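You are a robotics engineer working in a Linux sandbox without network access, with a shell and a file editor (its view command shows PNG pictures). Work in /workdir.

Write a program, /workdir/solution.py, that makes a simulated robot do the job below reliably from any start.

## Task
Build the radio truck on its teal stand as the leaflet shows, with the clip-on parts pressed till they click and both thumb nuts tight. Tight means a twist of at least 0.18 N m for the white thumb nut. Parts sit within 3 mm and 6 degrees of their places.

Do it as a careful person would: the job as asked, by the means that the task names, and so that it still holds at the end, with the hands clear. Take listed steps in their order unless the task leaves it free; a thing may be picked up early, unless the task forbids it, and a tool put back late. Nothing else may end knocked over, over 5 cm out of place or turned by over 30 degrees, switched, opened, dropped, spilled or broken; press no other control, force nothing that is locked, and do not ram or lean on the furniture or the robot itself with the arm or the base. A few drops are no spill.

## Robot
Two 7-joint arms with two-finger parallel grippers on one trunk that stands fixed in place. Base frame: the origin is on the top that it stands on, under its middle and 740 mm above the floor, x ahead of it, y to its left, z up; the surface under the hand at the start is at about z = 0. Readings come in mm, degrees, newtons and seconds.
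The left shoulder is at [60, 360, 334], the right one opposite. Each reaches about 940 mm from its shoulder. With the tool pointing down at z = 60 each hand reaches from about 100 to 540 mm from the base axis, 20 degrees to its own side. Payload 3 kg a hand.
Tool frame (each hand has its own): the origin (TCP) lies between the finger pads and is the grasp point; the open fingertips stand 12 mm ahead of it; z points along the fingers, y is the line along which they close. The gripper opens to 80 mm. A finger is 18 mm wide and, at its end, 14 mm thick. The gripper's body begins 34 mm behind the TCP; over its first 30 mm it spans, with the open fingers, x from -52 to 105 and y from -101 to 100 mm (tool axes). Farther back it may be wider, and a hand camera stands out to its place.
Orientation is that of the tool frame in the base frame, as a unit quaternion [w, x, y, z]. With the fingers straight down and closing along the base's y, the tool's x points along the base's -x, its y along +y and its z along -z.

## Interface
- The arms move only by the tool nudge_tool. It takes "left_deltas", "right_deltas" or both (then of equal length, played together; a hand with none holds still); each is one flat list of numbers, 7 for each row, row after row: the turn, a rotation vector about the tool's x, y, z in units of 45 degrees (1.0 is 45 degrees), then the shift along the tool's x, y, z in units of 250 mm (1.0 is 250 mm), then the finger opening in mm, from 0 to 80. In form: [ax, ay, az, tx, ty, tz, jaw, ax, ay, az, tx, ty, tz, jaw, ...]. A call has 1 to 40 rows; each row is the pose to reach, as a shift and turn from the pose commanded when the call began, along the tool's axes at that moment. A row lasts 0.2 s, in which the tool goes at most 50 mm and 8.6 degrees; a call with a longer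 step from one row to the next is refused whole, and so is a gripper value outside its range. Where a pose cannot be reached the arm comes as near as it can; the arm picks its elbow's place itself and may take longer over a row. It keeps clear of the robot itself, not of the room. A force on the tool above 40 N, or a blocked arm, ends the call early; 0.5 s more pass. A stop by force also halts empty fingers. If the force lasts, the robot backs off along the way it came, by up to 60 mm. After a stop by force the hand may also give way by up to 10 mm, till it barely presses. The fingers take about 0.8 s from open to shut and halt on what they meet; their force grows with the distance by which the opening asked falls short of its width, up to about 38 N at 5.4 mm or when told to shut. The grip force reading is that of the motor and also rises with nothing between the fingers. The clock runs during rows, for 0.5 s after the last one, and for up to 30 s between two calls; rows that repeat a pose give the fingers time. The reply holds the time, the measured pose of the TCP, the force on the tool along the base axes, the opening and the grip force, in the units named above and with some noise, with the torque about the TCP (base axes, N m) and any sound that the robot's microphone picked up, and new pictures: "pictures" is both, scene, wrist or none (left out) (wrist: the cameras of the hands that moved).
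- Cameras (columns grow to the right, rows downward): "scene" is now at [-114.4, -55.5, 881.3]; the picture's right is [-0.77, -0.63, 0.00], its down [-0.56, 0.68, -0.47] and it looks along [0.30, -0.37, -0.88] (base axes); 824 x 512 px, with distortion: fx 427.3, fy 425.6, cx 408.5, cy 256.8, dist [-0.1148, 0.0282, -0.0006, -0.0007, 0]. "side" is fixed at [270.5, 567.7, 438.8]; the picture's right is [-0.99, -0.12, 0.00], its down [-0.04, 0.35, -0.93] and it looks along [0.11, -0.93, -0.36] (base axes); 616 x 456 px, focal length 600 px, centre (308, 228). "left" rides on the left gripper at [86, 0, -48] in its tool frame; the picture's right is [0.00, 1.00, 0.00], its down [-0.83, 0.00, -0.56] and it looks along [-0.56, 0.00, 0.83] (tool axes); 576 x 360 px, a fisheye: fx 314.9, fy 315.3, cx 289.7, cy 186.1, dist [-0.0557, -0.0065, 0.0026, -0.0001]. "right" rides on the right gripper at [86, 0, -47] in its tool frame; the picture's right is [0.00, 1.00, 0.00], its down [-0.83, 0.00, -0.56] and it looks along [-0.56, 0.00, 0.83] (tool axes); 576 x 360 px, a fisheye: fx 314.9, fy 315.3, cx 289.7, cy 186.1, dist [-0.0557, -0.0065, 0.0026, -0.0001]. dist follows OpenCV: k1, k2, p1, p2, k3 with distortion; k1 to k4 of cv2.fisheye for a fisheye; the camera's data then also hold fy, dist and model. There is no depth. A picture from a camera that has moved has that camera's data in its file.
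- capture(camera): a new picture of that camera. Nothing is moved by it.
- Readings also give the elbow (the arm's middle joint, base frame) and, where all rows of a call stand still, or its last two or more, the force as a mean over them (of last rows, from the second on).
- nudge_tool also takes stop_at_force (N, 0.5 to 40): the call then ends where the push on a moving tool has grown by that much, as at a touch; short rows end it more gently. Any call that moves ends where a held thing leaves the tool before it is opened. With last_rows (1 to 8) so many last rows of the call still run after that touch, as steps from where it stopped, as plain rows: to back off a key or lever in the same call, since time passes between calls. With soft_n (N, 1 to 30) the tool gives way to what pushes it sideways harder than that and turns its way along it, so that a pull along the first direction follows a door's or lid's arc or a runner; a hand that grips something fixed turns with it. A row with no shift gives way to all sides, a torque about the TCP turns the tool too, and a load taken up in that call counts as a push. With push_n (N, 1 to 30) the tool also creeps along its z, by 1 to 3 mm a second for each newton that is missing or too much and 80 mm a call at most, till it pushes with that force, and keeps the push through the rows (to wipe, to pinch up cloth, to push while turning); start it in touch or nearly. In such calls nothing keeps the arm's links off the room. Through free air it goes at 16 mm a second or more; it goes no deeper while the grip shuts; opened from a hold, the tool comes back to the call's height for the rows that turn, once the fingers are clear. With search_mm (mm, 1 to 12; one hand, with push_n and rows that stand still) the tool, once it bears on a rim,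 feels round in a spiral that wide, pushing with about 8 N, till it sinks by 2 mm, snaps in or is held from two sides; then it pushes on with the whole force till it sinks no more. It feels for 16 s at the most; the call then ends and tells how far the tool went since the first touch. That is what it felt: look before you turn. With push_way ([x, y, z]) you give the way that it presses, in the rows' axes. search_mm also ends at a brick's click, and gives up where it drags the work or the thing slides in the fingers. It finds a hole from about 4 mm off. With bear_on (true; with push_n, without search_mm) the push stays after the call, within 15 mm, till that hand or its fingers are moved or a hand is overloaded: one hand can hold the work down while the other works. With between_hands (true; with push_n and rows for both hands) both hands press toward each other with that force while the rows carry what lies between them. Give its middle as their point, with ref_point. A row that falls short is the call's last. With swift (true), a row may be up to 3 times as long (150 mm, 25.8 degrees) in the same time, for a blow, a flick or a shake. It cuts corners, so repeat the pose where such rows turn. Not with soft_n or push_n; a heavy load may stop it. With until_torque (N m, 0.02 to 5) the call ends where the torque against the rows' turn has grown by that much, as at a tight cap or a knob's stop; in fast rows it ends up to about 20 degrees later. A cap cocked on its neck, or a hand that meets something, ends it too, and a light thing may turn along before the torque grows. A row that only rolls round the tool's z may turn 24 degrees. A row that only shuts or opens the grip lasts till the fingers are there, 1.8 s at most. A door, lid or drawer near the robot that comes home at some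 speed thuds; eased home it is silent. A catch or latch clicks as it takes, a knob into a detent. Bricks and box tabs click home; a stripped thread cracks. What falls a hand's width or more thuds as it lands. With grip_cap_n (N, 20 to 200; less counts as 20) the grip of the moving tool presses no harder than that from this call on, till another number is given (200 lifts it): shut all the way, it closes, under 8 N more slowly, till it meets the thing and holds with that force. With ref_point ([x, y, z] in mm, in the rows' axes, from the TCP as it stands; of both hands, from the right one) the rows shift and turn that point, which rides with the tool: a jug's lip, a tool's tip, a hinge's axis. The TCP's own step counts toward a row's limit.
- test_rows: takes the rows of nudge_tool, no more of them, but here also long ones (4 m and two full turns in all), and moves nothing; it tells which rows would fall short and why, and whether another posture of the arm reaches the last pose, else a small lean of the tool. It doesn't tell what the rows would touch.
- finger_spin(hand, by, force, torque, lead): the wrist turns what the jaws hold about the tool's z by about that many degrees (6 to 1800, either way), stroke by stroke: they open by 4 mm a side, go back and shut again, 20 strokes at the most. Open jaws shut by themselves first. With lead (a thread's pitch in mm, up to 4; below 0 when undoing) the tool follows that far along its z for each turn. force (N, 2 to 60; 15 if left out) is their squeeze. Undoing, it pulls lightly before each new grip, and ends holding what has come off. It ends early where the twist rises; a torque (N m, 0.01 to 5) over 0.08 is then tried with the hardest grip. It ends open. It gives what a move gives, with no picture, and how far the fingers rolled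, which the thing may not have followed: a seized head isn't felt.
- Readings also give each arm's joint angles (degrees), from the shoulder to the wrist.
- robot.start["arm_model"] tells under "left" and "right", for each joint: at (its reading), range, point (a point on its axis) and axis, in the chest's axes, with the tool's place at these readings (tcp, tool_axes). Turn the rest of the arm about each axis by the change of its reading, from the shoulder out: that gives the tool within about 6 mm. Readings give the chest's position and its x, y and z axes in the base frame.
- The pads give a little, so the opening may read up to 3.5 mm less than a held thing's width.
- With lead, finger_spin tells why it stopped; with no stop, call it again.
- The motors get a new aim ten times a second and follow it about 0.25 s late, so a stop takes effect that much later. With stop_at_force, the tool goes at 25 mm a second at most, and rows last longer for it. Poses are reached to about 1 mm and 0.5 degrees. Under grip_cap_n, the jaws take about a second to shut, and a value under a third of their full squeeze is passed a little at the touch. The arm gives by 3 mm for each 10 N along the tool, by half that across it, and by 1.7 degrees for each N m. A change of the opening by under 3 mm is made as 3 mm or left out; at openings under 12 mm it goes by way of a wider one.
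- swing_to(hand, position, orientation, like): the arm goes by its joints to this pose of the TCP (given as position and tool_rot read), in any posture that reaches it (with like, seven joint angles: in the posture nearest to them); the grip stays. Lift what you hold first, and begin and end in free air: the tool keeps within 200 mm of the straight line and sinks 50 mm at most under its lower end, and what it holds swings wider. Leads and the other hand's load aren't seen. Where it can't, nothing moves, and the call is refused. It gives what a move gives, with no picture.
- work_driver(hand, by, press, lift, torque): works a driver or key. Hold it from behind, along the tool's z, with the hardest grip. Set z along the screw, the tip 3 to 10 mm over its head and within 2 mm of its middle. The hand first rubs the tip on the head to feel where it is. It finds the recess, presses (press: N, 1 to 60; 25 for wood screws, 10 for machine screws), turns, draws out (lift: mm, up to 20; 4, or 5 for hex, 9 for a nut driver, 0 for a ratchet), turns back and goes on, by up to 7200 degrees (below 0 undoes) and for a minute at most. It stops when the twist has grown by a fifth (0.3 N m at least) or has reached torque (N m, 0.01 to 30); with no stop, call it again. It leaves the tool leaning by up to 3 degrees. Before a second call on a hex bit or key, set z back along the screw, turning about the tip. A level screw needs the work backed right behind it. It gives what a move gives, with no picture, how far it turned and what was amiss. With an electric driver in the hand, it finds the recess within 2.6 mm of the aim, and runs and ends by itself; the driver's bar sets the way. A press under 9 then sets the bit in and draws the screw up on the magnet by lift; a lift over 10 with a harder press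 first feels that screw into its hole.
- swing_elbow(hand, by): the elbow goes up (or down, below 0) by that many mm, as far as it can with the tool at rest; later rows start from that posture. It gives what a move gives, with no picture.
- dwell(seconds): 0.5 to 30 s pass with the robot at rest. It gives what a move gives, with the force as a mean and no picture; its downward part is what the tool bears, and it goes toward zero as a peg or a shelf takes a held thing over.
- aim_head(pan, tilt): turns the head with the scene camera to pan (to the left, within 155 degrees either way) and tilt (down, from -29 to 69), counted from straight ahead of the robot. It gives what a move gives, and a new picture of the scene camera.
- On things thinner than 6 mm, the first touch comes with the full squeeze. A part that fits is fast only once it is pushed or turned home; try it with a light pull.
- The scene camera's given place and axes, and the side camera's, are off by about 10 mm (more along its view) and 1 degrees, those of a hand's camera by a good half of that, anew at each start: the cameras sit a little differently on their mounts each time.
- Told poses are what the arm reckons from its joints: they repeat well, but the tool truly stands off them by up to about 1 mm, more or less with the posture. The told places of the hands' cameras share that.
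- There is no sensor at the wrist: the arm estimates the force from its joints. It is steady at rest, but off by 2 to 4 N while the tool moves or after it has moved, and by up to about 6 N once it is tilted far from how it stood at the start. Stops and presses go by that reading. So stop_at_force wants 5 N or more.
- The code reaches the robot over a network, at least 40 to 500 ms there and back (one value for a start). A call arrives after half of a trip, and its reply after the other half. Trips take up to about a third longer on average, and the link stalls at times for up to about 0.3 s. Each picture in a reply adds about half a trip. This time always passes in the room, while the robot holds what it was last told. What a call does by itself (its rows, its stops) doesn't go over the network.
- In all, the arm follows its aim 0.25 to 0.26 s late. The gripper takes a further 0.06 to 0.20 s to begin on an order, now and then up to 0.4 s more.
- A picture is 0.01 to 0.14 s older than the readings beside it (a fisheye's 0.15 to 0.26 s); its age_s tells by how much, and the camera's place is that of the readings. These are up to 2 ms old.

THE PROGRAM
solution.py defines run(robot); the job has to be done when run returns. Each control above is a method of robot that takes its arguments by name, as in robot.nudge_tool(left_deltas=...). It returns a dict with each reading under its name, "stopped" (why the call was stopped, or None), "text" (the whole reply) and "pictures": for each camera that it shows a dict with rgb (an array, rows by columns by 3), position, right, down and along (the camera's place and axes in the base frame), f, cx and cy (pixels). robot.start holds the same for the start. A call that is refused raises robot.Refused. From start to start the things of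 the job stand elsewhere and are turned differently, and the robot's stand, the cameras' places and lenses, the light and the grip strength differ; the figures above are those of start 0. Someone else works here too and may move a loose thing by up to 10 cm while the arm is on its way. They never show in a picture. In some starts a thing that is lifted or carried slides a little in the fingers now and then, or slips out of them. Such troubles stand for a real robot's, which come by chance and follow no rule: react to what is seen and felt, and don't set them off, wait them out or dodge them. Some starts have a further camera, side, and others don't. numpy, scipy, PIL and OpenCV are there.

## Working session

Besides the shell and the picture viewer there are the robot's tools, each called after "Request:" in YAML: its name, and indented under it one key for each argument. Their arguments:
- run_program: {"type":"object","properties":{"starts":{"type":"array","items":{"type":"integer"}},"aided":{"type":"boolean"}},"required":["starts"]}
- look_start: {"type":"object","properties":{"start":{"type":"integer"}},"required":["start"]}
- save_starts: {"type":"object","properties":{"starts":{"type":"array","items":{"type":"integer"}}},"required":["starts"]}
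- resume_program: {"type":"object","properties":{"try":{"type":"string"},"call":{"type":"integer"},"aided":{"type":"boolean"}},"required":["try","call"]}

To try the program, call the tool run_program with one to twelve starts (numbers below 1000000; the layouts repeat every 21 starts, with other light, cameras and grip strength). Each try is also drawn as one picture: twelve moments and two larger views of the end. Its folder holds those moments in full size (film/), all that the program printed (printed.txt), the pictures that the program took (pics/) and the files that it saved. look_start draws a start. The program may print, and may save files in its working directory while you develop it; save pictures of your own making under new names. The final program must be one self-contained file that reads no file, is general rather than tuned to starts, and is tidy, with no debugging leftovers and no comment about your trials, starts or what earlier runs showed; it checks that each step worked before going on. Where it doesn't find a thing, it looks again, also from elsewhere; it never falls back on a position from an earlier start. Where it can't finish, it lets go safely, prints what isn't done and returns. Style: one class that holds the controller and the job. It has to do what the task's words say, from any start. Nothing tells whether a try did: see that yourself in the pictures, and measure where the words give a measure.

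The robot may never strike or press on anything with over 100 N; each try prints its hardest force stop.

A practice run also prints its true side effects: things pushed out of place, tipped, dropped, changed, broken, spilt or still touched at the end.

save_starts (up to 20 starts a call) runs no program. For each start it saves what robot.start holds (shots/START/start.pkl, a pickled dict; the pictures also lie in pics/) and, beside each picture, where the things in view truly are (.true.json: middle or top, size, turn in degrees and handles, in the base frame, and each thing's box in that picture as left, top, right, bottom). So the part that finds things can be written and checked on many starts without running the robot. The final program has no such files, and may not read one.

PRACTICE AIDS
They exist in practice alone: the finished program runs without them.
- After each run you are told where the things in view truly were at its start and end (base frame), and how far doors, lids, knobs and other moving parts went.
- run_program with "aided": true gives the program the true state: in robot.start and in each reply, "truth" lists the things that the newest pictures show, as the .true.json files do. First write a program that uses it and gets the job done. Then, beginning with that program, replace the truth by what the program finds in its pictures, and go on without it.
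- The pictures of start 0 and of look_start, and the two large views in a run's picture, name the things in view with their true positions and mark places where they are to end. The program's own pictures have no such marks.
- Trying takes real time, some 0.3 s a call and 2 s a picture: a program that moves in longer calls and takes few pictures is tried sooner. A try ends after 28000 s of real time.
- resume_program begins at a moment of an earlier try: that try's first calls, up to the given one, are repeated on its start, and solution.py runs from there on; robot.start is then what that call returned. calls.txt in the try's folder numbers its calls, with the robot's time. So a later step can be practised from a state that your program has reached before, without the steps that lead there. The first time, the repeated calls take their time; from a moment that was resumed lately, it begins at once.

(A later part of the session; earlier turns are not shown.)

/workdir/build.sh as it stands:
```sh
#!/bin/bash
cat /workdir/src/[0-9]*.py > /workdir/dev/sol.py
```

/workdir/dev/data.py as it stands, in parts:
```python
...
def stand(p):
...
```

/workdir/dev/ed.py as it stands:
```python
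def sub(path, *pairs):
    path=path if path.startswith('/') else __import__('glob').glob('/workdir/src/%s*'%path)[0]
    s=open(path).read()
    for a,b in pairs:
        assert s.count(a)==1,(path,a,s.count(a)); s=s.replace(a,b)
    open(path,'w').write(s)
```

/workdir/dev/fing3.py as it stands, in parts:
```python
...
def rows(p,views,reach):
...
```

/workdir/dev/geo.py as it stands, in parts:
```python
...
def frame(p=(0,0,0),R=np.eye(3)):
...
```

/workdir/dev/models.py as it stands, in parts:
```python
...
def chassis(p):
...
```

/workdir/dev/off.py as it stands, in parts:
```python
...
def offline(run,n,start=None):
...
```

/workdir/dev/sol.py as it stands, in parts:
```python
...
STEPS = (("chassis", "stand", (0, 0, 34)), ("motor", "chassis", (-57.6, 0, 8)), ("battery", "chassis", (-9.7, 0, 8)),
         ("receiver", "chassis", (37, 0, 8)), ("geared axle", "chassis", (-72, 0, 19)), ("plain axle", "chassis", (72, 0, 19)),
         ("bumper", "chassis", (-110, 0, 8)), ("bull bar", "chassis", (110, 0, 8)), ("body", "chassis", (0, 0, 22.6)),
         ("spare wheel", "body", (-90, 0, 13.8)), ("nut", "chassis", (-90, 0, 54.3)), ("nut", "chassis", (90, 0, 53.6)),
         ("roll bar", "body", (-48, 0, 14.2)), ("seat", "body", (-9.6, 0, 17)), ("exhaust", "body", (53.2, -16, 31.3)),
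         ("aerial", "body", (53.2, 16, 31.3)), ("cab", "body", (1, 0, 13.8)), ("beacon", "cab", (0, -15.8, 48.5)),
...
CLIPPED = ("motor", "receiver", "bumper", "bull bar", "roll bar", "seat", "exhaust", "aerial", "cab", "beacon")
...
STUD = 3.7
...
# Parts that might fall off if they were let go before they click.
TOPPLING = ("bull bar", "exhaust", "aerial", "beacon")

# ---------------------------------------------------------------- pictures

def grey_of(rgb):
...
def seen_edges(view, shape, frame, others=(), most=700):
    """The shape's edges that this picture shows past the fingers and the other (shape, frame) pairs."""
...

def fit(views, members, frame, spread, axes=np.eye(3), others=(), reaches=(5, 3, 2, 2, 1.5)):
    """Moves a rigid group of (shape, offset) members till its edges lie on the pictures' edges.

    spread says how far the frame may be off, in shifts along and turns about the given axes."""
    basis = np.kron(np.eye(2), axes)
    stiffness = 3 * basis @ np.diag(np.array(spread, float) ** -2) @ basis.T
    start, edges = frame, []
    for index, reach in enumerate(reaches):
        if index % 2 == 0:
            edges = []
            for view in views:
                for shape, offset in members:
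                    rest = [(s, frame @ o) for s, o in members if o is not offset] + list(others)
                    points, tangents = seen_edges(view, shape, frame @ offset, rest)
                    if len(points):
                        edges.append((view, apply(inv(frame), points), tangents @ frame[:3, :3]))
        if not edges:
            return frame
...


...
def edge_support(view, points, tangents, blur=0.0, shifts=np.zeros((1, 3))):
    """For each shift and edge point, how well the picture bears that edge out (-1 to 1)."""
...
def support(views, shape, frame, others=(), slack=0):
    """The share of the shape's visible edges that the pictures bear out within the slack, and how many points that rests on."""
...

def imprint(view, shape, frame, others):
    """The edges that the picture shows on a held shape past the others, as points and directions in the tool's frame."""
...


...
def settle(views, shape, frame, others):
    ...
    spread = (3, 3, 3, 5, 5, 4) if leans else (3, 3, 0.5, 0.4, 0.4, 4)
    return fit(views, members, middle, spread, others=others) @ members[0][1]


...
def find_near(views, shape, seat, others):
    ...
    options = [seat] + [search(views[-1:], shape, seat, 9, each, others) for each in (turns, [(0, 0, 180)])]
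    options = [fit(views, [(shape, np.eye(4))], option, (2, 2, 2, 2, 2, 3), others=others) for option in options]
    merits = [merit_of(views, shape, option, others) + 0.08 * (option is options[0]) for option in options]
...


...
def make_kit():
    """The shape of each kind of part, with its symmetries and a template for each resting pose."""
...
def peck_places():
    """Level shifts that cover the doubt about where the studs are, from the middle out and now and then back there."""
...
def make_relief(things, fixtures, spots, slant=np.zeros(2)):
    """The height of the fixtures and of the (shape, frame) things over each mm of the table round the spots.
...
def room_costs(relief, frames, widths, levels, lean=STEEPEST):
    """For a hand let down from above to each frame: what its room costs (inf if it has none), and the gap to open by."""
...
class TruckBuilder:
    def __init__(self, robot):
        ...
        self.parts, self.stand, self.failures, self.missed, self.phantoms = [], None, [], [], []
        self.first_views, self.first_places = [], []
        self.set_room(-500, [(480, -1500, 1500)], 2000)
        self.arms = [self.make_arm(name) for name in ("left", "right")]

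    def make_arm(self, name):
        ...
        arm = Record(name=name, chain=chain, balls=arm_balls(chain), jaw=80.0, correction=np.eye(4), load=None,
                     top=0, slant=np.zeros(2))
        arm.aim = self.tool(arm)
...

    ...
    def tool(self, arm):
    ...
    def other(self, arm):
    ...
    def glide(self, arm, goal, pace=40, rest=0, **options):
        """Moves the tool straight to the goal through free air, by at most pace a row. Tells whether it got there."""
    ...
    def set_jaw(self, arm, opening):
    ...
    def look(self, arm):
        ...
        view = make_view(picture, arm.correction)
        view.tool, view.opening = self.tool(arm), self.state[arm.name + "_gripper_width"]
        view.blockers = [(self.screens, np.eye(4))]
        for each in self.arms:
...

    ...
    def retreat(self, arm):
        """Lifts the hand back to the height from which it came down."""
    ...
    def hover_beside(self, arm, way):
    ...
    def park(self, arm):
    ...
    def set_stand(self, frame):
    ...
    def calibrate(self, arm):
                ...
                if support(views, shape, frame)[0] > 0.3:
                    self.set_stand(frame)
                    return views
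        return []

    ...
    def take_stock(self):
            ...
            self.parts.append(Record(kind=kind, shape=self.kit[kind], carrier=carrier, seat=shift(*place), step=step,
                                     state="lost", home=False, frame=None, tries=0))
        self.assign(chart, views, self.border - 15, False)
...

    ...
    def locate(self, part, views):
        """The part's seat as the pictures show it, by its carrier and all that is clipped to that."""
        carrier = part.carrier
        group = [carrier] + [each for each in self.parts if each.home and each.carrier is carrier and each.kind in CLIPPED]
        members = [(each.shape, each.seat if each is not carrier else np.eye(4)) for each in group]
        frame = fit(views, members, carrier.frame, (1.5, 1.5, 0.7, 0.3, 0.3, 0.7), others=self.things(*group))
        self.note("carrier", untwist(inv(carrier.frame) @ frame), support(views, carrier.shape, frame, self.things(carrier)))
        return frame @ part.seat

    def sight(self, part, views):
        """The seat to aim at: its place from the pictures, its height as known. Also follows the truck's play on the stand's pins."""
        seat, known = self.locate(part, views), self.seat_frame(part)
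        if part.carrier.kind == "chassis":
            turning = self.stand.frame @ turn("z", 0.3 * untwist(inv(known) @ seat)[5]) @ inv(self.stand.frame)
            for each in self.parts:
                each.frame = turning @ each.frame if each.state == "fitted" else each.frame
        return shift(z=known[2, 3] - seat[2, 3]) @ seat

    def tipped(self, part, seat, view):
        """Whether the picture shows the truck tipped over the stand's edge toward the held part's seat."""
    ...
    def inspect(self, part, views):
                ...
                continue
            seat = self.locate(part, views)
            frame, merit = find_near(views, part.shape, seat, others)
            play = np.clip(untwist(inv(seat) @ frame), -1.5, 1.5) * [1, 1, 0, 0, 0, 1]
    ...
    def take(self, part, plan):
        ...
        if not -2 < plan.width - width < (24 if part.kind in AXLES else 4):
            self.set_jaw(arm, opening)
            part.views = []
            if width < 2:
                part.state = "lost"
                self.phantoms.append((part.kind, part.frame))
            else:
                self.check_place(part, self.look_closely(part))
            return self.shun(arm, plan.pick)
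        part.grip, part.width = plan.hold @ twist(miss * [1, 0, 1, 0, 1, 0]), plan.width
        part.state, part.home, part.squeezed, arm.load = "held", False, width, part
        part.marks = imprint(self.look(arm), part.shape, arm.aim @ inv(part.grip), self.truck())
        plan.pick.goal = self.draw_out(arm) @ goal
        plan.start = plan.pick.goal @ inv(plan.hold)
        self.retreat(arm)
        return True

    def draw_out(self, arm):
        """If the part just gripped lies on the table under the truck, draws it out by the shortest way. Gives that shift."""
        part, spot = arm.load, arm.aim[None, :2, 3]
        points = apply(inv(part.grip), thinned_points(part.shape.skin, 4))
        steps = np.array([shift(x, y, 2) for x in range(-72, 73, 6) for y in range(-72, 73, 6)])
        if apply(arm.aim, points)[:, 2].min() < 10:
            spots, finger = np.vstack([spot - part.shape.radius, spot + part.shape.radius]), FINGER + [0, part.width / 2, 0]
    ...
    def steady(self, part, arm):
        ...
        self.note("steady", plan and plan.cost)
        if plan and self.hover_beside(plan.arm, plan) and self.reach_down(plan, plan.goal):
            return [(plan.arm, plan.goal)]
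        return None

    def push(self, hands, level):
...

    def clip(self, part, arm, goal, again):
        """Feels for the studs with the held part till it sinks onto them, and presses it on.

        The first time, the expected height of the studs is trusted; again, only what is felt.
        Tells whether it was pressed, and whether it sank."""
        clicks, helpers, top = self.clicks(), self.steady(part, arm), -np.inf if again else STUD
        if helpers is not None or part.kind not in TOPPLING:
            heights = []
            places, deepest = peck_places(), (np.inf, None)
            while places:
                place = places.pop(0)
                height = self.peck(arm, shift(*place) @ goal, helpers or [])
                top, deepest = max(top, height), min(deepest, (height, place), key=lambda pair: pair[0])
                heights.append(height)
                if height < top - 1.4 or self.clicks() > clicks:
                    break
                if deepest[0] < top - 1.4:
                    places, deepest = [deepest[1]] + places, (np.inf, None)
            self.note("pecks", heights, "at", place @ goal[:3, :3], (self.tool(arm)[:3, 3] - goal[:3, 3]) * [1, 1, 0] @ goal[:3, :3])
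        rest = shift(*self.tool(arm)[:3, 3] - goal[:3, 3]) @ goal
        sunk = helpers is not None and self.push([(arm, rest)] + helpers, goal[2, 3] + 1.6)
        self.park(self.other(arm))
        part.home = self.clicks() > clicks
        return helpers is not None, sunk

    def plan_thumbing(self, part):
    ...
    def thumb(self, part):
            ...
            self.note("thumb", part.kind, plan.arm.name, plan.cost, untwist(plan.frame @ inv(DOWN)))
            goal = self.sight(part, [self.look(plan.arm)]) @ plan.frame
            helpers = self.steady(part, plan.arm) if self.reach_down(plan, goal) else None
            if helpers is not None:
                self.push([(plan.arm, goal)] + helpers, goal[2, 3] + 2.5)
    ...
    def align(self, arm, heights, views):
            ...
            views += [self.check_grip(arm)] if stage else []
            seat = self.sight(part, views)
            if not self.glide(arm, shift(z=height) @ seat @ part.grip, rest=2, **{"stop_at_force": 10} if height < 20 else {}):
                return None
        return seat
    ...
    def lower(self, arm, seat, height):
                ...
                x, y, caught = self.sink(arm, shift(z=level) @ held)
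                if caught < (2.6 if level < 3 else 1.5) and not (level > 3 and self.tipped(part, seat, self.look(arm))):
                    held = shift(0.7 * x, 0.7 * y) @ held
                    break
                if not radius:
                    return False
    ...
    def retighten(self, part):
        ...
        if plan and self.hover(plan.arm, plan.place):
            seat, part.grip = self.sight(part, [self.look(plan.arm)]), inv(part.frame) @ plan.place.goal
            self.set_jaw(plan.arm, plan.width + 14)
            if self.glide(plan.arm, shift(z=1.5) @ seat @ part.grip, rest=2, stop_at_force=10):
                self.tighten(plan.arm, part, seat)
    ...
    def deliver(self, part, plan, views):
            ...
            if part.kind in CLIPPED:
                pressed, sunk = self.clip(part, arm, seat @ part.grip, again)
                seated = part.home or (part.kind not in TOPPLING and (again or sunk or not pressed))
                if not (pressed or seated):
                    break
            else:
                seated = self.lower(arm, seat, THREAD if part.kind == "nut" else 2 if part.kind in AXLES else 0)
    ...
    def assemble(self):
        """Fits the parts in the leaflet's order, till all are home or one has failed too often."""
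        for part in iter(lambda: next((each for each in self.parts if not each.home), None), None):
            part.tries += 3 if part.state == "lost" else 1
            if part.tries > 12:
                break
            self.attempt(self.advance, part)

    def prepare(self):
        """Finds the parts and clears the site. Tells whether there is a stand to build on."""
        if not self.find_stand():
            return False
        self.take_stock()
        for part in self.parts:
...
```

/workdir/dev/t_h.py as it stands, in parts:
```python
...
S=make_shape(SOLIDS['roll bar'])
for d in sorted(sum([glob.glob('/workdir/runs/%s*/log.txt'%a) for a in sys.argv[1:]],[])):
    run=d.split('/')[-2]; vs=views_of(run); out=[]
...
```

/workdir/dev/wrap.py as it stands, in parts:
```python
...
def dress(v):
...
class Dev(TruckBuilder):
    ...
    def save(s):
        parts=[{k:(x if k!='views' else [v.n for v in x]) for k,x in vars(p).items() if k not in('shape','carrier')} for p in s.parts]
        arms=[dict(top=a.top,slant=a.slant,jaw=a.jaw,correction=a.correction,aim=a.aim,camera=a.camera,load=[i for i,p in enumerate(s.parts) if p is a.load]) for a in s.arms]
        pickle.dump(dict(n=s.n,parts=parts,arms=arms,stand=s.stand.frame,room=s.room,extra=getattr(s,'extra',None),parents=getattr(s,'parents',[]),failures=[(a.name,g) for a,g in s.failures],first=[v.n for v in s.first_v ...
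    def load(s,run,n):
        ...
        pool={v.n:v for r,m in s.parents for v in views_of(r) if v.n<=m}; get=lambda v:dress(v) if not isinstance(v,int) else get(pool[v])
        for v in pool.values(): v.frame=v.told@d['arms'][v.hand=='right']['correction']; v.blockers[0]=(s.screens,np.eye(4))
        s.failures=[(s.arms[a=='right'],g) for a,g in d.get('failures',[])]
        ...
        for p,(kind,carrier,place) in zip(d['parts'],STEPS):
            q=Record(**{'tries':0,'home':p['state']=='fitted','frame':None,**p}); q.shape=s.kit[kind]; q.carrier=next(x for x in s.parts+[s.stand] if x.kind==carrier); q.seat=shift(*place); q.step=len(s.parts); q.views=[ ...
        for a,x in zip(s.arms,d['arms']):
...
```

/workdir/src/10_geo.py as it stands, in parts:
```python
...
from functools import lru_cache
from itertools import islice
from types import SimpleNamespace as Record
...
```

```bash
cd /workdir/dev; cat > e1.py <<'EOF'
from ed import *
sub('30_', ('''def fit(views, members, frame, spread, axes=np.eye(3), others=(), reaches=(5, 3, 2, 2, 1.5)):
    """Moves a rigid group of (shape, offset) members till its edges lie on the pictures' edges.

    spread says how far the frame may be off, in shifts along and turns about the given axes."""
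    basis = np.kron(np.eye(2), axes)
    stiffness = 3 * basis @ np.diag(np.array(spread, float) ** -2) @ basis.T
    start, edges = frame, []
    for index, reach in enumerate(reaches):
        if index % 2 == 0:
            edges = []
            for view in views:
                for shape, offset in members:
                    rest = [(s, frame @ o) for s, o in members if o is not offset] + list(others)
                    points, tangents = seen_edges(view, shape, frame @ offset, rest)
                    if len(points):
                        edges.append((view, apply(inv(frame), points), tangents @ frame[:3, :3]))
''','''def group_edges(views, members, frame, others):
    """What each picture shows of the edges of a rigid group of (shape, offset) members, in the group's frame."""
    edges = []
    for view, (shape, offset) in product(views, members):
        rest = [(other, frame @ place) for other, place in members if place is not offset] + list(others)
        points, tangents = seen_edges(view, shape, frame @ offset, rest)
        edges += [(view, apply(inv(frame), points), tangents @ frame[:3, :3])] * bool(len(points))
    return edges


def fit(views, members, frame, spread, others, reaches=(5, 3, 2, 2, 1.5)):
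    """Moves a rigid group of (shape, offset) members till its edges lie on the pictures' edges.

    spread says how far the frame may be off, in shifts along and turns about the base's axes."""
    stiffness = 3 * np.diag(np.array(spread, float) ** -2)
    start, edges = frame, []
    for index, reach in enumerate(reaches):
        if index % 2 == 0:
            edges = group_edges(views, members, frame, others)
'''), ('''def imprint(view''','''def pin_group(views, members, frame, others):
    """The frame within a few mm of this one that fits a level group of (shape, offset) members best, and how sure that is."""
    edges, shifts = group_edges(views, members, frame, others), np.mgrid[-4:4.1:0.5, -4:4.1:0.5, 0:1].reshape(3, -1).T

    def merits(place, shifts, blur):
        total = sum(edge_support(view, apply(place, points), tangents @ place[:3, :3].T, blur, shifts).sum(1)
                    for view, points, tangents in edges)
        strays = norm((shifts + place[:3, 3] - frame[:3, 3])[:, :2], axis=1) ** 2 + apart(place, frame)[1] ** 2
        return total / (sum(len(edge[1]) for edge in edges) + 40) - 0.008 * strays

    yaws, options = np.arange(-1.4, 1.5, 0.7), []
    scores = np.array([merits(frame @ turn("z", yaw), shifts, 1.0) for yaw in yaws])
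    for _ in range(4):
        yaw, best = np.unravel_index(scores.argmax(), scores.shape)
        scores[:, norm(shifts - shifts[best], axis=1) < 1.3] = -np.inf
        option = shift(*shifts[best]) @ frame @ turn("z", yaws[yaw])
        option = fit(views, members, option, (0.8, 0.8, 0.7, 0.3, 0.3, 0.5), others, (3, 2, 2, 1.5))
        options.append((option, merits(option, np.zeros((1, 3)), 0)[0]))
    return max(options, key=lambda option: option[1])


def imprint(view'''))
sub('35_', ('spread, others=others)','spread, others)'), ('3), others=others) for','3), others) for'))
EOF
../py e1.py; grep -n "^from\|^import" ../src/10_geo.py; sed -i 's/^from itertools import islice/from itertools import islice, product/' ../src/10_geo.py; cd ..; ./build.sh; cd dev
cat > t_loc.py <<'EOF'
"locate(): plain fit against pin_group, on logged pictures"
from wrap import *
import sys,re
kit=make_kit(); CAR={k:c for k,c,_ in STEPS}; SP=(1.5,1.5,0.7,0.3,0.3,0.7); rows=[]
for d in sorted(sum([glob.glob('/workdir/runs/%s*/log.txt'%a) for a in sys.argv[1:]],[])):
    run=d.split('/')[-2]; vs=views_of(run); kind=None; L=open(d).read().splitlines(); out=[]
    M={l.split()[2]:np.array(l.split('[')[2].split(']')[0].split(),float)*[1,1,0] for l in L if ' mount ' in l}; bias={h:M[h]-M['right'] for h in M}
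    for i,l in enumerate(L):
        m=re.match(r'(\d+) (?:==|--) (\D*?) (left|right|\d)',l)
        if m: kind,n0=m[2],int(m[1])
        if ' carrier ' in l and i+1<len(L) and re.match(r'\d+ +(pecks|sink|steady|stopped)',L[i+1]):
            n=int(l.split()[0]); last=[v for v in vs if v.n<=n][-1]; C=[T for k,T,st in last.things if k==CAR[kind] and st=='fitted']
            if not C: continue
            C=C[0]; views=[dress(v) for v in vs if n0<v.n<=n and v.hand==last.hand and norm(v.tool[:2,3]-last.tool[:2,3])<25 and v.tool[2,3]>C[2,3]+5][-6:]
            for v in views: v.blockers+= [(kit[k],T) for k,T,st in v.things if st=='held']
            grp=[(k,T) for k,T,st in last.things if st=='fitted' and (k==CAR[kind] or (k in CLIPPED and CAR[k]==CAR[kind]))]
            members=[(kit[k],inv(C)@T) for k,T in grp]; others=[(kit[k],T) for k,T,st in last.things if st!='held' and not any(T is U for _,U in grp)]
            def sup(F):
                s=np.array([support(views,h,F@o,[(a,F@b) for a,b in members if b is not o]+others) for h,o in members]); return (s[:,0]*s[:,1]).sum()/max(1,s[:,1].sum()),s[:,1].sum()
            t0=time.time(); A=fit(views,members,C,SP,others); t1=time.time(); h=last.hand
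            B,sure=pin_group(views,members,shift(*bias[h])@C,others); t2=time.time()
            if sure>0.3: bias[h]=bias[h]+0.5*((B-C)[:3,3]*[1,1,0]-bias[h])
            seat=shift(*[p for k,c,p in STEPS if k==kind][0]); a,b=sup(A),sup(B); dd=((B-A)@seat)[:2,3]
            rows.append((a[0],b[0],norm(dd),t1-t0,t2-t1))
            out.append('%s%s%+.0f%+.0f'%(kind[:3],h[0].upper(),*(B-C)[:2,3])+('(%d %.2f>%.2f d%.1f,%.1f)'%(n,a[0],b[0],*dd) if norm(dd)>1 else ''))
    print(run,' '.join(out).replace('-0','0').replace('+0','0'),flush=True)
r=np.array(rows); print(len(r),r.mean(0),'better',((r[:,1]>r[:,0]+0.03)&(r[:,2]>0.7)).sum(),'worse',((r[:,1]<r[:,0]-0.03)&(r[:,2]>0.7)).sum())
EOF
(../py t_loc.py 066 > /tmp/a1.txt 2>&1 &); timeout 560 ../py t_loc.py 067 2>&1 | cut -c1-1100; sleep 20; cut -c1-1100 /tmp/a1.txt
```

```text
2:from functools import lru_cache
3:from itertools import islice
4:from types import SimpleNamespace as Record
6:import cv2
7:import numpy as np
8:from numpy.linalg import inv, norm
9:from scipy.optimize import least_squares
10:from scipy.sparse.csgraph import dijkstra
11:from scipy.spatial import ConvexHull, cKDTree
12:from scipy.spatial.distance import cdist
13:from scipy.spatial.transform import Rotation
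067_start42 chaR-2+2 chaR-2+2 chaR-2+2 chaR-1+1 motL-10 batL0-1 recL-1-1 geaL0-1 plaR00 bumL0-1 bulR-1+1 bodR0+1 spaL00 nutL+10 nutL-10 rolR00 seaL00 seaL00 exhR-10 aerL00 aerL00 aerL0-1 aerL0-1 cabL0-1 beaL00 beaL00 beaL0-1 beaL0-1 beaL0-1 beaL00 beaL00 beaL00 beaL-10
067_start45 chaL+1-1 motL+10 batL+10 recR0-1 geaR+10 plaL00 bumL+1-1 bulR00 bodL+10 spaR0+1 nutR+1+1 nutL+1+1 rolL0+1 seaL+1+1 exhL+2+1 aerR0+1 cabL+1+1 beaL+1+1 beaR-10
067_start48 chaR00 motL0+1 batL+10 recL+1-1 geaL+20 plaL00 bumL+10 bulR00 bodL+1-1 spaL+20(794 0.36>0.65 d2.9,0.1) nutL+10 nutL+1+1 rolR0-1(930 0.50>0.58 d0.3,-1.0) seaR0-1 exhR-10 aerL+10 cabL+10 beaL+1-1 beaL+2-1
067_start52 chaL0+1 motL-1+1 batL0+1 recL00 recR0+1
067_start54 chaL0-1 motL0-1 motL0-1 batL0-1 recR00 geaR00 plaR-10 bumL-1-1 bulR00 bodL0-1 spaR0+1 nutL0-1 nutL+1-1 rolL0-2 seaL00 exhL00 aerR0+1 cabR00 beaL0-1 beaL0-1
067_start56 chaL-2+1 motL-20 motL-20 batL-20 recR0-1 geaR-10 plaR-10(367 0.26>0.50 d-1.9,0.2) bumL-20 bulR0+1 bodL-20(501 0.25>0.40 d-1.4,0.0) bodL-30(515 0.41>0.60 d-3.1,0.0) bodL-3+1(523 0.33>0.53 d-3.1,0.1) bodL-20(580 0.20>0.37 d-1.4,0.6) bodL-20(588 0.20>0.37 d-1.4,0.7) bodL-20(596 0.18>0.36 d-1.3,0.5) bodR0-1 bodR0-1 spaL-2-1 nutR+10 nutL-20(842 0.13>0.30 d1.8,0.2) nutL-20(850 0.14>0.31 d1.5,0.1) nutL-20(858 0.14>0.30 d1.6,0.1) nutL-3+1(900 0.14>0.38 d-1.8,0.6) nutL-1+1 nutL-10 nutL-20 rolL-2+1(1011 0.22>0.54 d-1.1,1.1) rolL-2+1
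124 [0.43 0.47 0.4  0.23 0.86] better 17 worse 1
066_start27 chaL+1-1 motL+10 batL+20(484 0.10>0.38 d1.5,0.3) recL+1-1 geaL+2-1(533 0.31>0.43 d2.2,0.6) plaL+20 bumL0-2(590 0.35>0.40 d0.1,-1.3) bumL+1-2(619 0.31>0.38 d0.2,-1.2) bumL0-1 bulR00 bodL+2-1 bodL+2-1 bodL+2-1 bodL+20
066_start29 chaL+10 motL+20 batL+10 recR+1-1 geaR0-1 plaR-1-1 bumL+10 bulR0-1 bodL+10 spaR0-1 nutL+10 nutL+2+1(619 0.38>0.57 d2.7,0.8) rolR0+1(653 0.44>0.51 d0.4,1.4) seaL+10 exhL+20 aerR+10 cabL+20 beaR00 beaR00
066_start32 chaL-1-1 motL-1-2 batL-1-1 recR-10 geaR00 plaR00 bumL-2-2(364 0.36>0.56 d0.0,-1.7) bulR00 plaL-1-2 bodL-1-2 spaR00 spaR00 spaR00 spaR0+1 nutL-1-2(668 0.59>0.61 d0.6,-1.8) nutL-1-2(723 0.28>0.55 d0.5,-3.3) nutL-1-2(731 0.27>0.55 d0.6,-3.2) nutL-1-2(739 0.26>0.55 d0.7,-3.1) nutL-1-2 rolR00 seaL-10 exhL-1-1 aerL-2-1 cabL-1-2 beaR0+1 beaL-1-2
066_start33 chaL-10 motL-10 batL-1+1 recR-1-1 geaR-10 plaR-10(356 0.33>0.55 d-2.6,0.2) bumL-2+1 bulR00 bodL-10 spaR00 nutL0-1 nutL-2+1(619 0.43>0.46 d-1.8,0.7) rolL-2+1(673 0.50>0.53 d0.9,1.5) seaL-1+2(893 0.14>0.25 d0.9,1.0) seaL-1+1(904 0.17>0.36 d0.2,1.8) seaL-1+2 seaL-1+2(996 0.08>0.29 d-1.0,2.1)
066_start34 chaL0+1 motL+1+1 batL+1+1 recR00 geaR0-1 plaR+10 bumL00 bulR+2+1(490 0.29>0.49 d3.2,0.3) bulR+2+1(506 0.29>0.49 d3.1,0.2) bodL0+1 spaR00 nutR00 nutL+1+1 rolR00 seaL+1+1 exhL0+2 aerL+1+1 cabL+1+1 beaL+1+1 beaR00
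066_start35 chaL+10 motL+1+1 motL+1+1 batL+10 recR0-1 geaR-10 plaR-10(427 0.24>0.44 d-2.6,0.1) bumL+10 bulR0+1 bodL+10 spaL+10 nutR+20 nutL+1+1 rolL+10 seaL+1+1 exhR0+2(769 0.32>0.37 d0.2,1.8) aerL+10 aerL+10
114 [0.41 0.45 0.61 0.22 0.86] better 24 worse 0
```

```bash
cd /workdir/dev; cat > e1.py <<'EOF'
from ed import *
sub('20_', ('''TOPPLING = ("bull bar", "exhaust", "aerial", "beacon")
''','''TOPPLING = ("bull bar", "exhaust", "aerial", "beacon")
# Turns about the upright to try on a part that is held by round legs, between which it can twist unseen.
TWISTS = {"roll bar": (0, 3.2, -3.2)}
'''))
sub('50_', ('''        self.first_views, self.first_places = [], []
''','''        self.first_views, self.first_places, self.suspect = [], [], None
'''), ('''                     top=0, slant=np.zeros(2))''','''                     top=0, slant=np.zeros(2), offset=np.zeros(3))'''),
('''        view.tool, view.opening = self.tool(arm), self.state[arm.name + "_gripper_width"]
''','''        view.tool, view.opening, view.offset = self.tool(arm), self.state[arm.name + "_gripper_width"], arm.offset
'''),
('''                    self.set_stand(frame)
                    return views
''','''                    self.other(arm).offset = (self.stand.frame - frame)[:3, 3] * [1, 1, 0] * self.other(arm).calibrated
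                    self.set_stand(frame)
                    arm.calibrated = True
                    return views
'''), ('offset=np.zeros(3))','offset=np.zeros(3), calibrated=False)'))
sub('55_', ('''        """The part's seat as the pictures show it, by its carrier and all that is clipped to that."""
''','''        """The frame of the part's carrier as the pictures show it and all that is clipped to it, and how sure that is."""
'''), ('''        frame = fit(views, members, carrier.frame, (1.5, 1.5, 0.7, 0.3, 0.3, 0.7), others=self.things(*group))
        self.note("carrier", untwist(inv(carrier.frame) @ frame), support(views, carrier.shape, frame, self.things(carrier)))
        return frame @ part.seat

    def sight(self, part, views):
        """The seat to aim at: its place from the pictures, its height as known. Also follows the truck's play on the stand's pins."""
        seat, known = self.locate(part, views), self.seat_frame(part)
        if part.carrier.kind == "chassis":
            turning = self.stand.frame @ turn("z", 0.3 * untwist(inv(known) @ seat)[5]) @ inv(self.stand.frame)
            for each in self.parts:
                each.frame = turning @ each.frame if each.state == "fitted" else each.frame
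        return shift(z=known[2, 3] - seat[2, 3]) @ seat
''','''        frame, sure = pin_group(views, members, shift(*np.mean([view.offset for view in views], 0)) @ carrier.frame, self.things(*group))
        self.note("carrier", untwist(inv(carrier.frame) @ frame), sure, support(views, carrier.shape, frame, self.things(carrier))[1])
        return frame, sure

    def sight(self, part, arm, views):
        """The seat to aim at: its place from the pictures, its height as known. None if the truck seems to be gone.

        Also follows the truck's play on the stand's pins, and the arm's own offset."""
        carrier, (frame, sure) = part.carrier, self.locate(part, views)
        if sure > 0.3:
            arm.offset = (arm.offset + (frame - carrier.frame)[:3, 3] * [1, 1, 0]) / 2
        if sure > 0.3 and carrier.kind in ("chassis", "body"):
            turning = self.stand.frame @ turn("z", 0.3 * untwist(inv(carrier.frame) @ frame)[5]) @ inv(self.stand.frame)
            for each in self.parts:
                each.frame = turning @ each.frame if each.state == "fitted" else each.frame
        if sure < 0.15 and part.step and not part.vouched:
            self.suspect = part
            return None
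        return shift(z=self.seat_frame(part)[2, 3] - (frame @ part.seat)[2, 3]) @ frame @ part.seat

    def check_truck(self):
        """Looks whether the truck still stands as it should. If not, its chassis is to be fitted again, with what is clipped to it."""
        chassis, part, self.suspect = self.parts[0], self.suspect, None
        self.inspect(chassis, [])
        part.vouched = chassis.home
        for each in self.parts[1:] if not chassis.home else ():
            if each.state == "fitted":
                each.home = each.home and each.kind in CLIPPED
                each.state = "riding" if each.home else "lost"
'''), ('''            seat = self.locate(part, views)
''','''            seat = self.locate(part, views)[0] @ part.seat
'''), ('frame=None, tries=0))','frame=None, tries=0, vouched=False))'))
sub('70_', ('''            self.set_jaw(arm, opening)
        self.retreat(arm)

    def set_down''','''            self.set_jaw(arm, opening)
        if state == "fitted":
            self.step_clear(arm, part)
        self.retreat(arm)

    def step_clear(self, arm, part):
        """Slides the open fingers along the part just let go and opens them further, if that takes them away from
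        what else is near; even a light rub would lift the truck with them."""
        lengths, widths = np.array([[0], [2], [-2], [4], [-4]]), arm.jaw + np.array([0, 6])
        frames = np.array([[shift(*length * unit(np.cross(arm.aim[:3, 1], [0, 0, 1]))) @ arm.aim] * 2 for length in lengths])
        costs = abs(lengths) / 6 + [0, -0.2 if arm.jaw < min(part.width + 6, 74) else np.inf]
        for things, margins in ((self.things(part), (4, 3, 2, 1, 0)), (self.things(), (0,))):
            relief = make_relief(things, self.fixtures, arm.aim[None, :2, 3])
            costs = costs + room_costs(relief, frames, widths, [(0, margin, -margin) for margin in margins])[0]
        step, wider = np.unravel_index(costs.argmin(), costs.shape)
        self.note("clear", lengths[step, 0], wider, costs.ravel())
        if step:
            self.glide(arm, frames[step, 0], pace=2)
        if wider:
            self.set_jaw(arm, widths[1])

    def set_down'''))
sub('75_', ('''    def clip(self, part, arm, goal, again):
        """Feels for the studs with the held part till it sinks onto them, and presses it on.

        The first time, the expected height of the studs is trusted; again, only what is felt.
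        Tells whether it was pressed, and whether it sank."""
        clicks, helpers, top = self.clicks(), self.steady(part, arm), -np.inf if again else STUD
        if helpers is not None or part.kind not in TOPPLING:
            heights = []
            places, deepest = peck_places(), (np.inf, None)
            while places:
                place = places.pop(0)
                height = self.peck(arm, shift(*place) @ goal, helpers or [])
                top, deepest = max(top, height), min(deepest, (height, place), key=lambda pair: pair[0])
                heights.append(height)
                if height < top - 1.4 or self.clicks() > clicks:
                    break
                if deepest[0] < top - 1.4:
                    places, deepest = [deepest[1]] + places, (np.inf, None)
            self.note("pecks", heights, "at", place @ goal[:3, :3], (self.tool(arm)[:3, 3] - goal[:3, 3]) * [1, 1, 0] @ goal[:3, :3])
        rest = shift(*self.tool(arm)[:3, 3] - goal[:3, 3]) @ goal
        sunk = helpers is not None and self.push([(arm, rest)] + helpers, goal[2, 3] + 1.6)
        self.park(self.other(arm))
        part.home = self.clicks() > clicks
        return helpers is not None, sunk
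''','''    def feel_for_studs(self, arm, seat, helpers, top):
        """Pecks round the seat with the held part till it sinks well below the top height at which it has borne.

        Gives the tool's frame there, and whether it sank."""
        part, clicks, deepest = arm.load, self.clicks(), (np.inf, None)
        goals = [shift(*place) @ seat @ turn("z", angle) @ part.grip for place in peck_places() for angle in TWISTS.get(part.kind, (0,))]
        heights = []
        while goals:
            goal = goals.pop(0)
            height = self.peck(arm, goal, helpers)
            heights.append(height)
            top, deepest = max(top, height), min(deepest, (height, goal), key=lambda pair: pair[0])
            if height < top - 1.4 or self.clicks() > clicks:
                break
            if deepest[0] < top - 1.4:
                goals, deepest = [deepest[1]] + goals, (np.inf, None)
        self.note("pecks", heights, "at", untwist(inv(seat) @ self.tool(arm) @ inv(part.grip))[[0, 1, 5]])
        return shift(*self.tool(arm)[:3, 3] - goal[:3, 3]) @ goal, height < top - 1.4

    def clip(self, part, arm, seat, again):
        """Sets the held part on its studs and presses it on. Tells whether it may be let go; None if it can't be pressed at all.

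        The first time, the expected height of the studs is trusted; again, only what is felt."""
        clicks, helpers, sunk = self.clicks(), self.steady(part, arm), None
        if helpers is not None or part.kind not in TOPPLING:
            rest, sunk = self.feel_for_studs(arm, seat, helpers or [], -np.inf if again else STUD)
            if helpers is not None:
                sunk = self.push([(arm, rest)] + helpers, (seat @ part.grip)[2, 3] + 1.6)
        self.park(self.other(arm))
        part.home = self.clicks() > clicks
        return part.home or (sunk and part.kind not in TOPPLING)
'''), ('''            goal = self.sight(part, [self.look(plan.arm)]) @ plan.frame
            helpers = self.steady(part, plan.arm) if self.reach_down(plan, goal) else None
''','''            seat = self.sight(part, plan.arm, [self.look(plan.arm)])
            if seat is None:
                return
            goal = seat @ plan.frame
            helpers = self.steady(part, plan.arm) if self.reach_down(plan, goal) else None
'''), ('''            seat = self.sight(part, views)
            if not self.glide(arm, shift(z=height) @ seat @ part.grip, rest=2, **{"stop_at_force": 10} if height < 20 else {}):
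''','''            seat, options = self.sight(part, arm, views), {"stop_at_force": 10} if height < 20 else {}
            if seat is None or not self.glide(arm, shift(z=height) @ seat @ part.grip, rest=2, **options):
'''), ('''                if caught < (2.6 if level < 3 else 1.5) and not (level > 3 and self.tipped(part, seat, self.look(arm))):
                    held = shift(0.7 * x, 0.7 * y) @ held
                    break
''','''                held = shift(*0.7 * np.clip((x, y), -2, 2)) @ held
                if caught < (2.6 if level < 3 else 1.5) and not (level > 3 and self.tipped(part, seat, self.look(arm))):
                    break
'''), ('''            seat, part.grip = self.sight(part, [self.look(plan.arm)]), inv(part.frame) @ plan.place.goal
            self.set_jaw(plan.arm, plan.width + 14)
            if self.glide(''','''            seat, part.grip = self.sight(part, plan.arm, [self.look(plan.arm)]), inv(part.frame) @ plan.place.goal
            self.set_jaw(plan.arm, plan.width + 14)
            if seat is not None and self.glide('''), ('''                pressed, sunk = self.clip(part, arm, seat @ part.grip, again)
                seated = part.home or (part.kind not in TOPPLING and (again or sunk or not pressed))
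                if not (pressed or seated):
                    break
''','''                seated = self.clip(part, arm, seat, again)
                if seated is None:
                    break
'''))
sub('80_', ('''        for part in iter(lambda: next((each for each in self.parts if not each.home), None), None):
            part.tries += 3 if part.state == "lost" else 1
            if part.tries > 12:
                break
            self.attempt(self.advance, part)
''','''        for part in iter(lambda: next((each for each in self.parts if not each.home), None), None):
            part.tries += 3 if part.state == "lost" else 1
            if part.tries > 12:
                break
            self.attempt(self.advance, part)
            if self.suspect:
                self.attempt(self.check_truck)
            for each in self.parts:
                if each.state == "riding" and each.carrier.home:
                    each.state, each.frame = "fitted", self.seat_frame(each)
'''))
sub('/workdir/dev/wrap.py', ("arms=[dict(top=a.top,","arms=[dict(offset=a.offset,top=a.top,"), ("{'tries':0,","{'tries':0,'vouched':False,"), ("v.blockers[0]=(s.screens,np.eye(4))","v.blockers[0]=(s.screens,np.eye(4)); v.offset=getattr(v,'offset',np.zeros(3))"))
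EOF
../py e1.py; cd ..; ./build.sh; cat dev/res.sh dev/off.py | head -70; grep -n "def unit" -A3 src/10_geo.py
```

```text
#!/bin/bash
# res.sh RUN_startS n : solution.py continues the job from that saved state
cat > /workdir/solution.py <<F
import sys,os; sys.path.insert(0,'/workdir/dev')
from wrap import *
def body(b):
    b.load('$1',$2)
    for p in b.parts: p.tries=0
    try: ${3:-b.assemble()}
    finally: b.finish()
run=runner(body)
F
from wrap import *
from fake import Fake
def offline(run,n,start=None):
    d=glob.glob(f'/workdir/runs/{run}*')[0]; b=Dev(Fake((start if start is not None else int(d.split('start')[-1]))%21)); b.load(run,n); b.loud=True
    for a in b.arms: b.robot.q[a.name]=PARK.copy()
    b.state.update(b.robot.reply()); return b
def why(b,part,targets,around=None,there=None,lean=180,tag=''):
    h=b.holds[part.kind]; starts=part.frame@part.shape.symmetries; picks,places=starts[:,None]@h.frames,targets[:40,None]@h.frames
    ex=np.where(-places[...,2,2]<np.cos(np.radians(lean)),np.inf,0)
    bd=h.costs+least_costs(h,starts,0,75)+least_costs(h,targets,0,min(lean,75)); g=np.flatnonzero(np.isfinite(bd))
    sp=lambda F:np.vstack([F[:,:2,3]-part.shape.radius-30,F[:,:2,3]+part.shape.radius+30])
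    A=make_relief(b.things(part) if around is None else around,b.fixtures,sp(starts)); B=make_relief(b.things(part) if there is None else there,b.fixtures,sp(targets))
    g=np.random.default_rng(0).permutation(g)[:max(60,2400//len(picks))]
    t,_=room_costs(A,picks[:,g],h.widths[g],TAKING); l,_=room_costs(B,places[:,g],h.widths[g],LEAVING); f=np.array([hold_fits(h,i) for i in g])
    ft,fl=np.isfinite(t).any(0)&f,np.isfinite(l).any(0)&f; s=''
    for a in b.arms:
        s+=' %s pick %d place %d'%(a.name,sum(b.approach(a,picks[:,g[i]],t[:,i],(part.shape,inv(h.frames[g[i]])),PARK) is not None for i in np.flatnonzero(ft)[:20]),sum(b.approach(a,places[:,g[i]],l[:,i],(part.shape,inv(h.frames[g[i]])),PARK) is not None for i in np.flatnonzero(fl)[:20]))
    print(tag,part.kind,part.frame[:3,3].round(),'n',len(g),'take',ft.sum(),'leave',fl.sum(),'all',(ft&fl).sum(),s,flush=True)
50:def unit(vectors):
51-    return vectors / (norm(vectors, axis=-1, keepdims=True) + 1e-12)
52-
53-
```

```bash
cd /workdir/dev; cat > e1.py <<'EOF'
from ed import *
sub('55_', ('''        if sure < 0.15 and part.step and not part.vouched:
''','''        share, count = support(views, carrier.shape, frame, self.things(carrier))
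        if max(share, sure) < 0.17 and count > 200 and part.step and not part.vouched:
'''))
sub('70_', ('''        frames = np.array([[shift(*length * unit(np.cross(arm.aim[:3, 1], [0, 0, 1]))) @ arm.aim] * 2 for length in lengths])
''','''        steps = np.array([[shift(*length * unit(np.cross(arm.aim[:3, 1], [0, 0, 1])))] * 2 for length in lengths])
'''), ('room_costs(relief, frames, widths, [(0, margin','room_costs(relief, steps @ part.frame @ part.grip, widths, [(0, margin'),
('self.glide(arm, frames[step, 0], pace=2)','self.glide(arm, steps[step, 0] @ arm.aim, pace=2)'))
sub('75_', ('''        if plan and self.hover_beside(plan.arm, plan) and self.reach_down(plan, plan.goal):
            return [(plan.arm, plan.goal)]
        return None
''','''        goal = plan and shift(*plan.arm.offset) @ plan.goal
        return [(plan.arm, goal)] if plan and self.hover_beside(plan.arm, plan) and self.reach_down(plan, goal) else None
'''))
EOF
../py e1.py; cd ..; ./build.sh; grep -n "part.grip = \|\.grip," src/7*.py | cut -c1-160; ls runs/067_start52/state2*; cd dev; cat > t_c.py <<'EOF'
from off import *
b=offline('067_start52',232)
for p in b.parts[1:]:
    if p.kind=='nut' or p.state!='loose': continue
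    pl=b.plan_fitting(p)
    if not pl: continue
    keep=[(q,q.state,q.frame) for q in b.parts]
    for q in b.parts[:p.step+1]: q.frame,q.state=b.seat_frame(q),'fitted'
    p.grip=p.shape.symmetries[pl.place.index]@pl.hold; p.width=pl.width; a=pl.arm; a.jaw=pl.width+2*pl.slack; b.glide=lambda *a,**k:1; b.set_jaw=b.glide
    print(p.kind,end=' '); b.step_clear(a,p)
    for q,s,f in keep: q.state,q.frame=s,f
EOF
../py t_c.py 2>&1 | cut -c1-200
```

```text
src/70_handle.py:38:        part.grip, part.width = plan.hold @ twist(miss * [1, 0, 1, 0, 1, 0]), plan.width
src/70_handle.py:80:            costs = costs + room_costs(relief, steps @ part.frame @ part.grip, widths, [(0, margin, -margin) for margin in margins])[0]
src/70_handle.py:113:            distance, angle = apart(part.grip, plan.hold)
src/70_handle.py:136:            self.set_down(plan.arm, plan.target @ part.grip, plan.slack, plan.rest, "lost" if turned else "loose")
src/75_seat.py:148:            if seat is None or not self.glide(arm, shift(z=height) @ seat @ part.grip, rest=2, **options):
src/75_seat.py:195:            seat, part.grip = self.sight(part, plan.arm, [self.look(plan.arm)]), inv(part.frame) @ plan.place.goal
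src/75_seat.py:197:            if seat is not None and self.glide(plan.arm, shift(z=1.5) @ seat @ part.grip, rest=2, stop_at_force=10):
src/75_seat.py:207:        part.grip = part.shape.symmetries[plan.place.index] @ part.grip
src/75_seat.py:224:            self.glide(arm, shift(z=entry + 7) @ seat @ part.grip, pace=6)
runs/067_start52/state213.pkl
runs/067_start52/state270.pkl
Traceback (most recent call last):
  File "/workdir/dev/t_c.py", line 2, in <module>
    b=offline('067_start52',232)
  File "/workdir/dev/off.py", line 4, in offline
    d=glob.glob(f'/workdir/runs/{run}*')[0]; b=Dev(Fake((start if start is not None else int(d.split('start')[-1]))%21)); b.load(run,n); b.loud=True
                                                                                                                          ~~~~~~^^^^^^^
  File "/workdir/dev/wrap.py", line 61, in load
    d=pickle.load(open(glob.glob(f'/workdir/runs/{run}*/state{n}.pkl')[0],'rb')); s.n=d['n']; s.set_stand(d['stand']); s.set_room(*(d['room'] if len(d['room'])==3 else (d['room'][0],[(c[:,0].min(),c[:
                       ~~~~~~~~~~~~~~~~~~~~~~~~~~~~~~~~~~~~~~~~~~~~~~~^^^
IndexError: list index out of range
```

```bash
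cd /workdir/dev; sed -i 's/,232)/,213)/' t_c.py; ../py t_c.py 2>&1 | cut -c1-200; ls ../runs/067_start52/state[23]*
```

```text
motor 213 clear 0 0 [-0.3 1.4 0.0 -0.2 inf inf inf 0.1 inf inf]
battery 213 clear 0 0 [-3.7 inf -3.4 inf -3.4 inf -3.0 inf -3.0 inf]
geared axle Traceback (most recent call last):
  File "/workdir/dev/t_c.py", line 10, in <module>
    print(p.kind,end=' '); b.step_clear(a,p)
                           ~~~~~~~~~~~~^^^^^
  File "/workdir/dev/sol.py", line 2273, in step_clear
    costs = costs + room_costs(relief, steps @ part.frame @ part.grip, widths, [(0, margin, -margin) for margin in margins])[0]
                    ~~~~~~~~~~^^^^^^^^^^^^^^^^^^^^^^^^^^^^^^^^^^^^^^^^^^^^^^^^^^^^^^^^^^^^^^^^^^^^^^^^^^^^^^^^^^^^^^^^^^^^^^
  File "/workdir/dev/sol.py", line 1359, in room_costs
    room = np.minimum(*(headroom(relief, frames[chosen] @ (np.eye(4) + s * aside), FINGER * [1, s, 1], margin) for s in BOTH))
  File "/workdir/dev/sol.py", line 1359, in <genexpr>
    room = np.minimum(*(headroom(relief, frames[chosen] @ (np.eye(4) + s * aside), FINGER * [1, s, 1], margin) for s in BOTH))
                        ~~~~~~~~^^^^^^^^^^^^^^^^^^^^^^^^^^^^^^^^^^^^^^^^^^^^^^^^^^^^^^^^^^^^^^^^^^^^^^^^^^^^^^
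  File "/workdir/dev/sol.py", line 1330, in headroom
    rooms.append((z - relief.widened[margin][x.astype(np.int32), y.astype(np.int32)]).min(1))
                      ~~~~~~~~~~~~~~~~~~~~~~^^^^^^^^^^^^^^^^^^^^^^^^^^^^^^^^^^^^^^^^
IndexError: index 592 is out of bounds for axis 1 with size 384
../runs/067_start52/state213.pkl
../runs/067_start52/state270.pkl
../runs/067_start52/state300.pkl
../runs/067_start52/state331.pkl
../runs/067_start52/state339.pkl
```

```bash
cd /workdir/dev; cat > e1.py <<'EOF'
from ed import *
sub('70_', ('''        lengths, widths = np.array([[0], [2], [-2], [4], [-4]]), arm.jaw + np.array([0, 6])
        steps = np.array([[shift(*length * unit(np.cross(arm.aim[:3, 1], [0, 0, 1])))] * 2 for length in lengths])
''','''        lengths, widths, here = np.array([[0], [2], [-2], [4], [-4]]), arm.jaw + np.array([0, 6]), part.frame @ part.grip
        steps = np.array([[shift(*length * unit(np.cross(here[:3, 1], [0, 0, 1])))] * 2 for length in lengths])
'''), ('make_relief(things, self.fixtures, arm.aim[None, :2, 3])','make_relief(things, self.fixtures, here[None, :2, 3])'), ('steps @ part.frame @ part.grip, widths','steps @ here, widths'))
EOF
../py e1.py; ../build.sh 2>/dev/null || (cd ..; ./build.sh); ../py t_c.py 2>&1 | cut -c1-200
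```

```text
motor 213 clear 0 0 [-1.3 0.4 1.0 0.7 -0.1 0.7 inf inf 2.3 inf]
battery 213 clear 0 0 [-3.7 inf -3.4 inf -3.4 inf -3.0 inf -3.0 inf]
geared axle 213 clear 0 0 [-3.5 inf -3.1 inf -3.1 inf -0.7 inf -2.8 inf]
plain axle 213 clear 0 0 [-3.9 inf -3.5 inf -3.5 inf -3.2 inf -2.2 inf]
bull bar 213 clear -2 0 [inf inf inf inf -1.7 inf -1.5 inf -1.3 inf]
body 213 clear 0 0 [-4.0 inf -3.7 inf -3.7 inf -3.3 inf -3.3 inf]
spare wheel 213 clear -2 0 [-2.6 inf -1.5 inf -3.3 inf inf inf -3.0 inf]
roll bar 213 clear 0 0 [-1.9 inf -1.6 inf -1.6 inf -1.2 inf -1.2 inf]
seat 213 clear 0 0 [-4.0 inf -3.7 inf -3.7 inf -3.3 inf -2.5 inf]
exhaust 213 clear 0 0 [-1.0 inf -0.7 inf -0.6 inf inf inf 0.8 inf]
aerial 213 clear 0 0 [-4.0 inf -3.7 inf -3.7 inf -3.3 inf -3.3 inf]
cab 213 clear 0 0 [-3.8 inf -3.0 inf -3.5 inf -2.7 inf -3.2 inf]
beacon 213 clear 0 0 [-2.9 inf -1.6 inf -1.6 inf -2.1 inf -1.3 inf]
beacon 213 clear 0 0 [-3.9 inf -3.6 inf -2.6 inf -3.3 inf inf inf]
```

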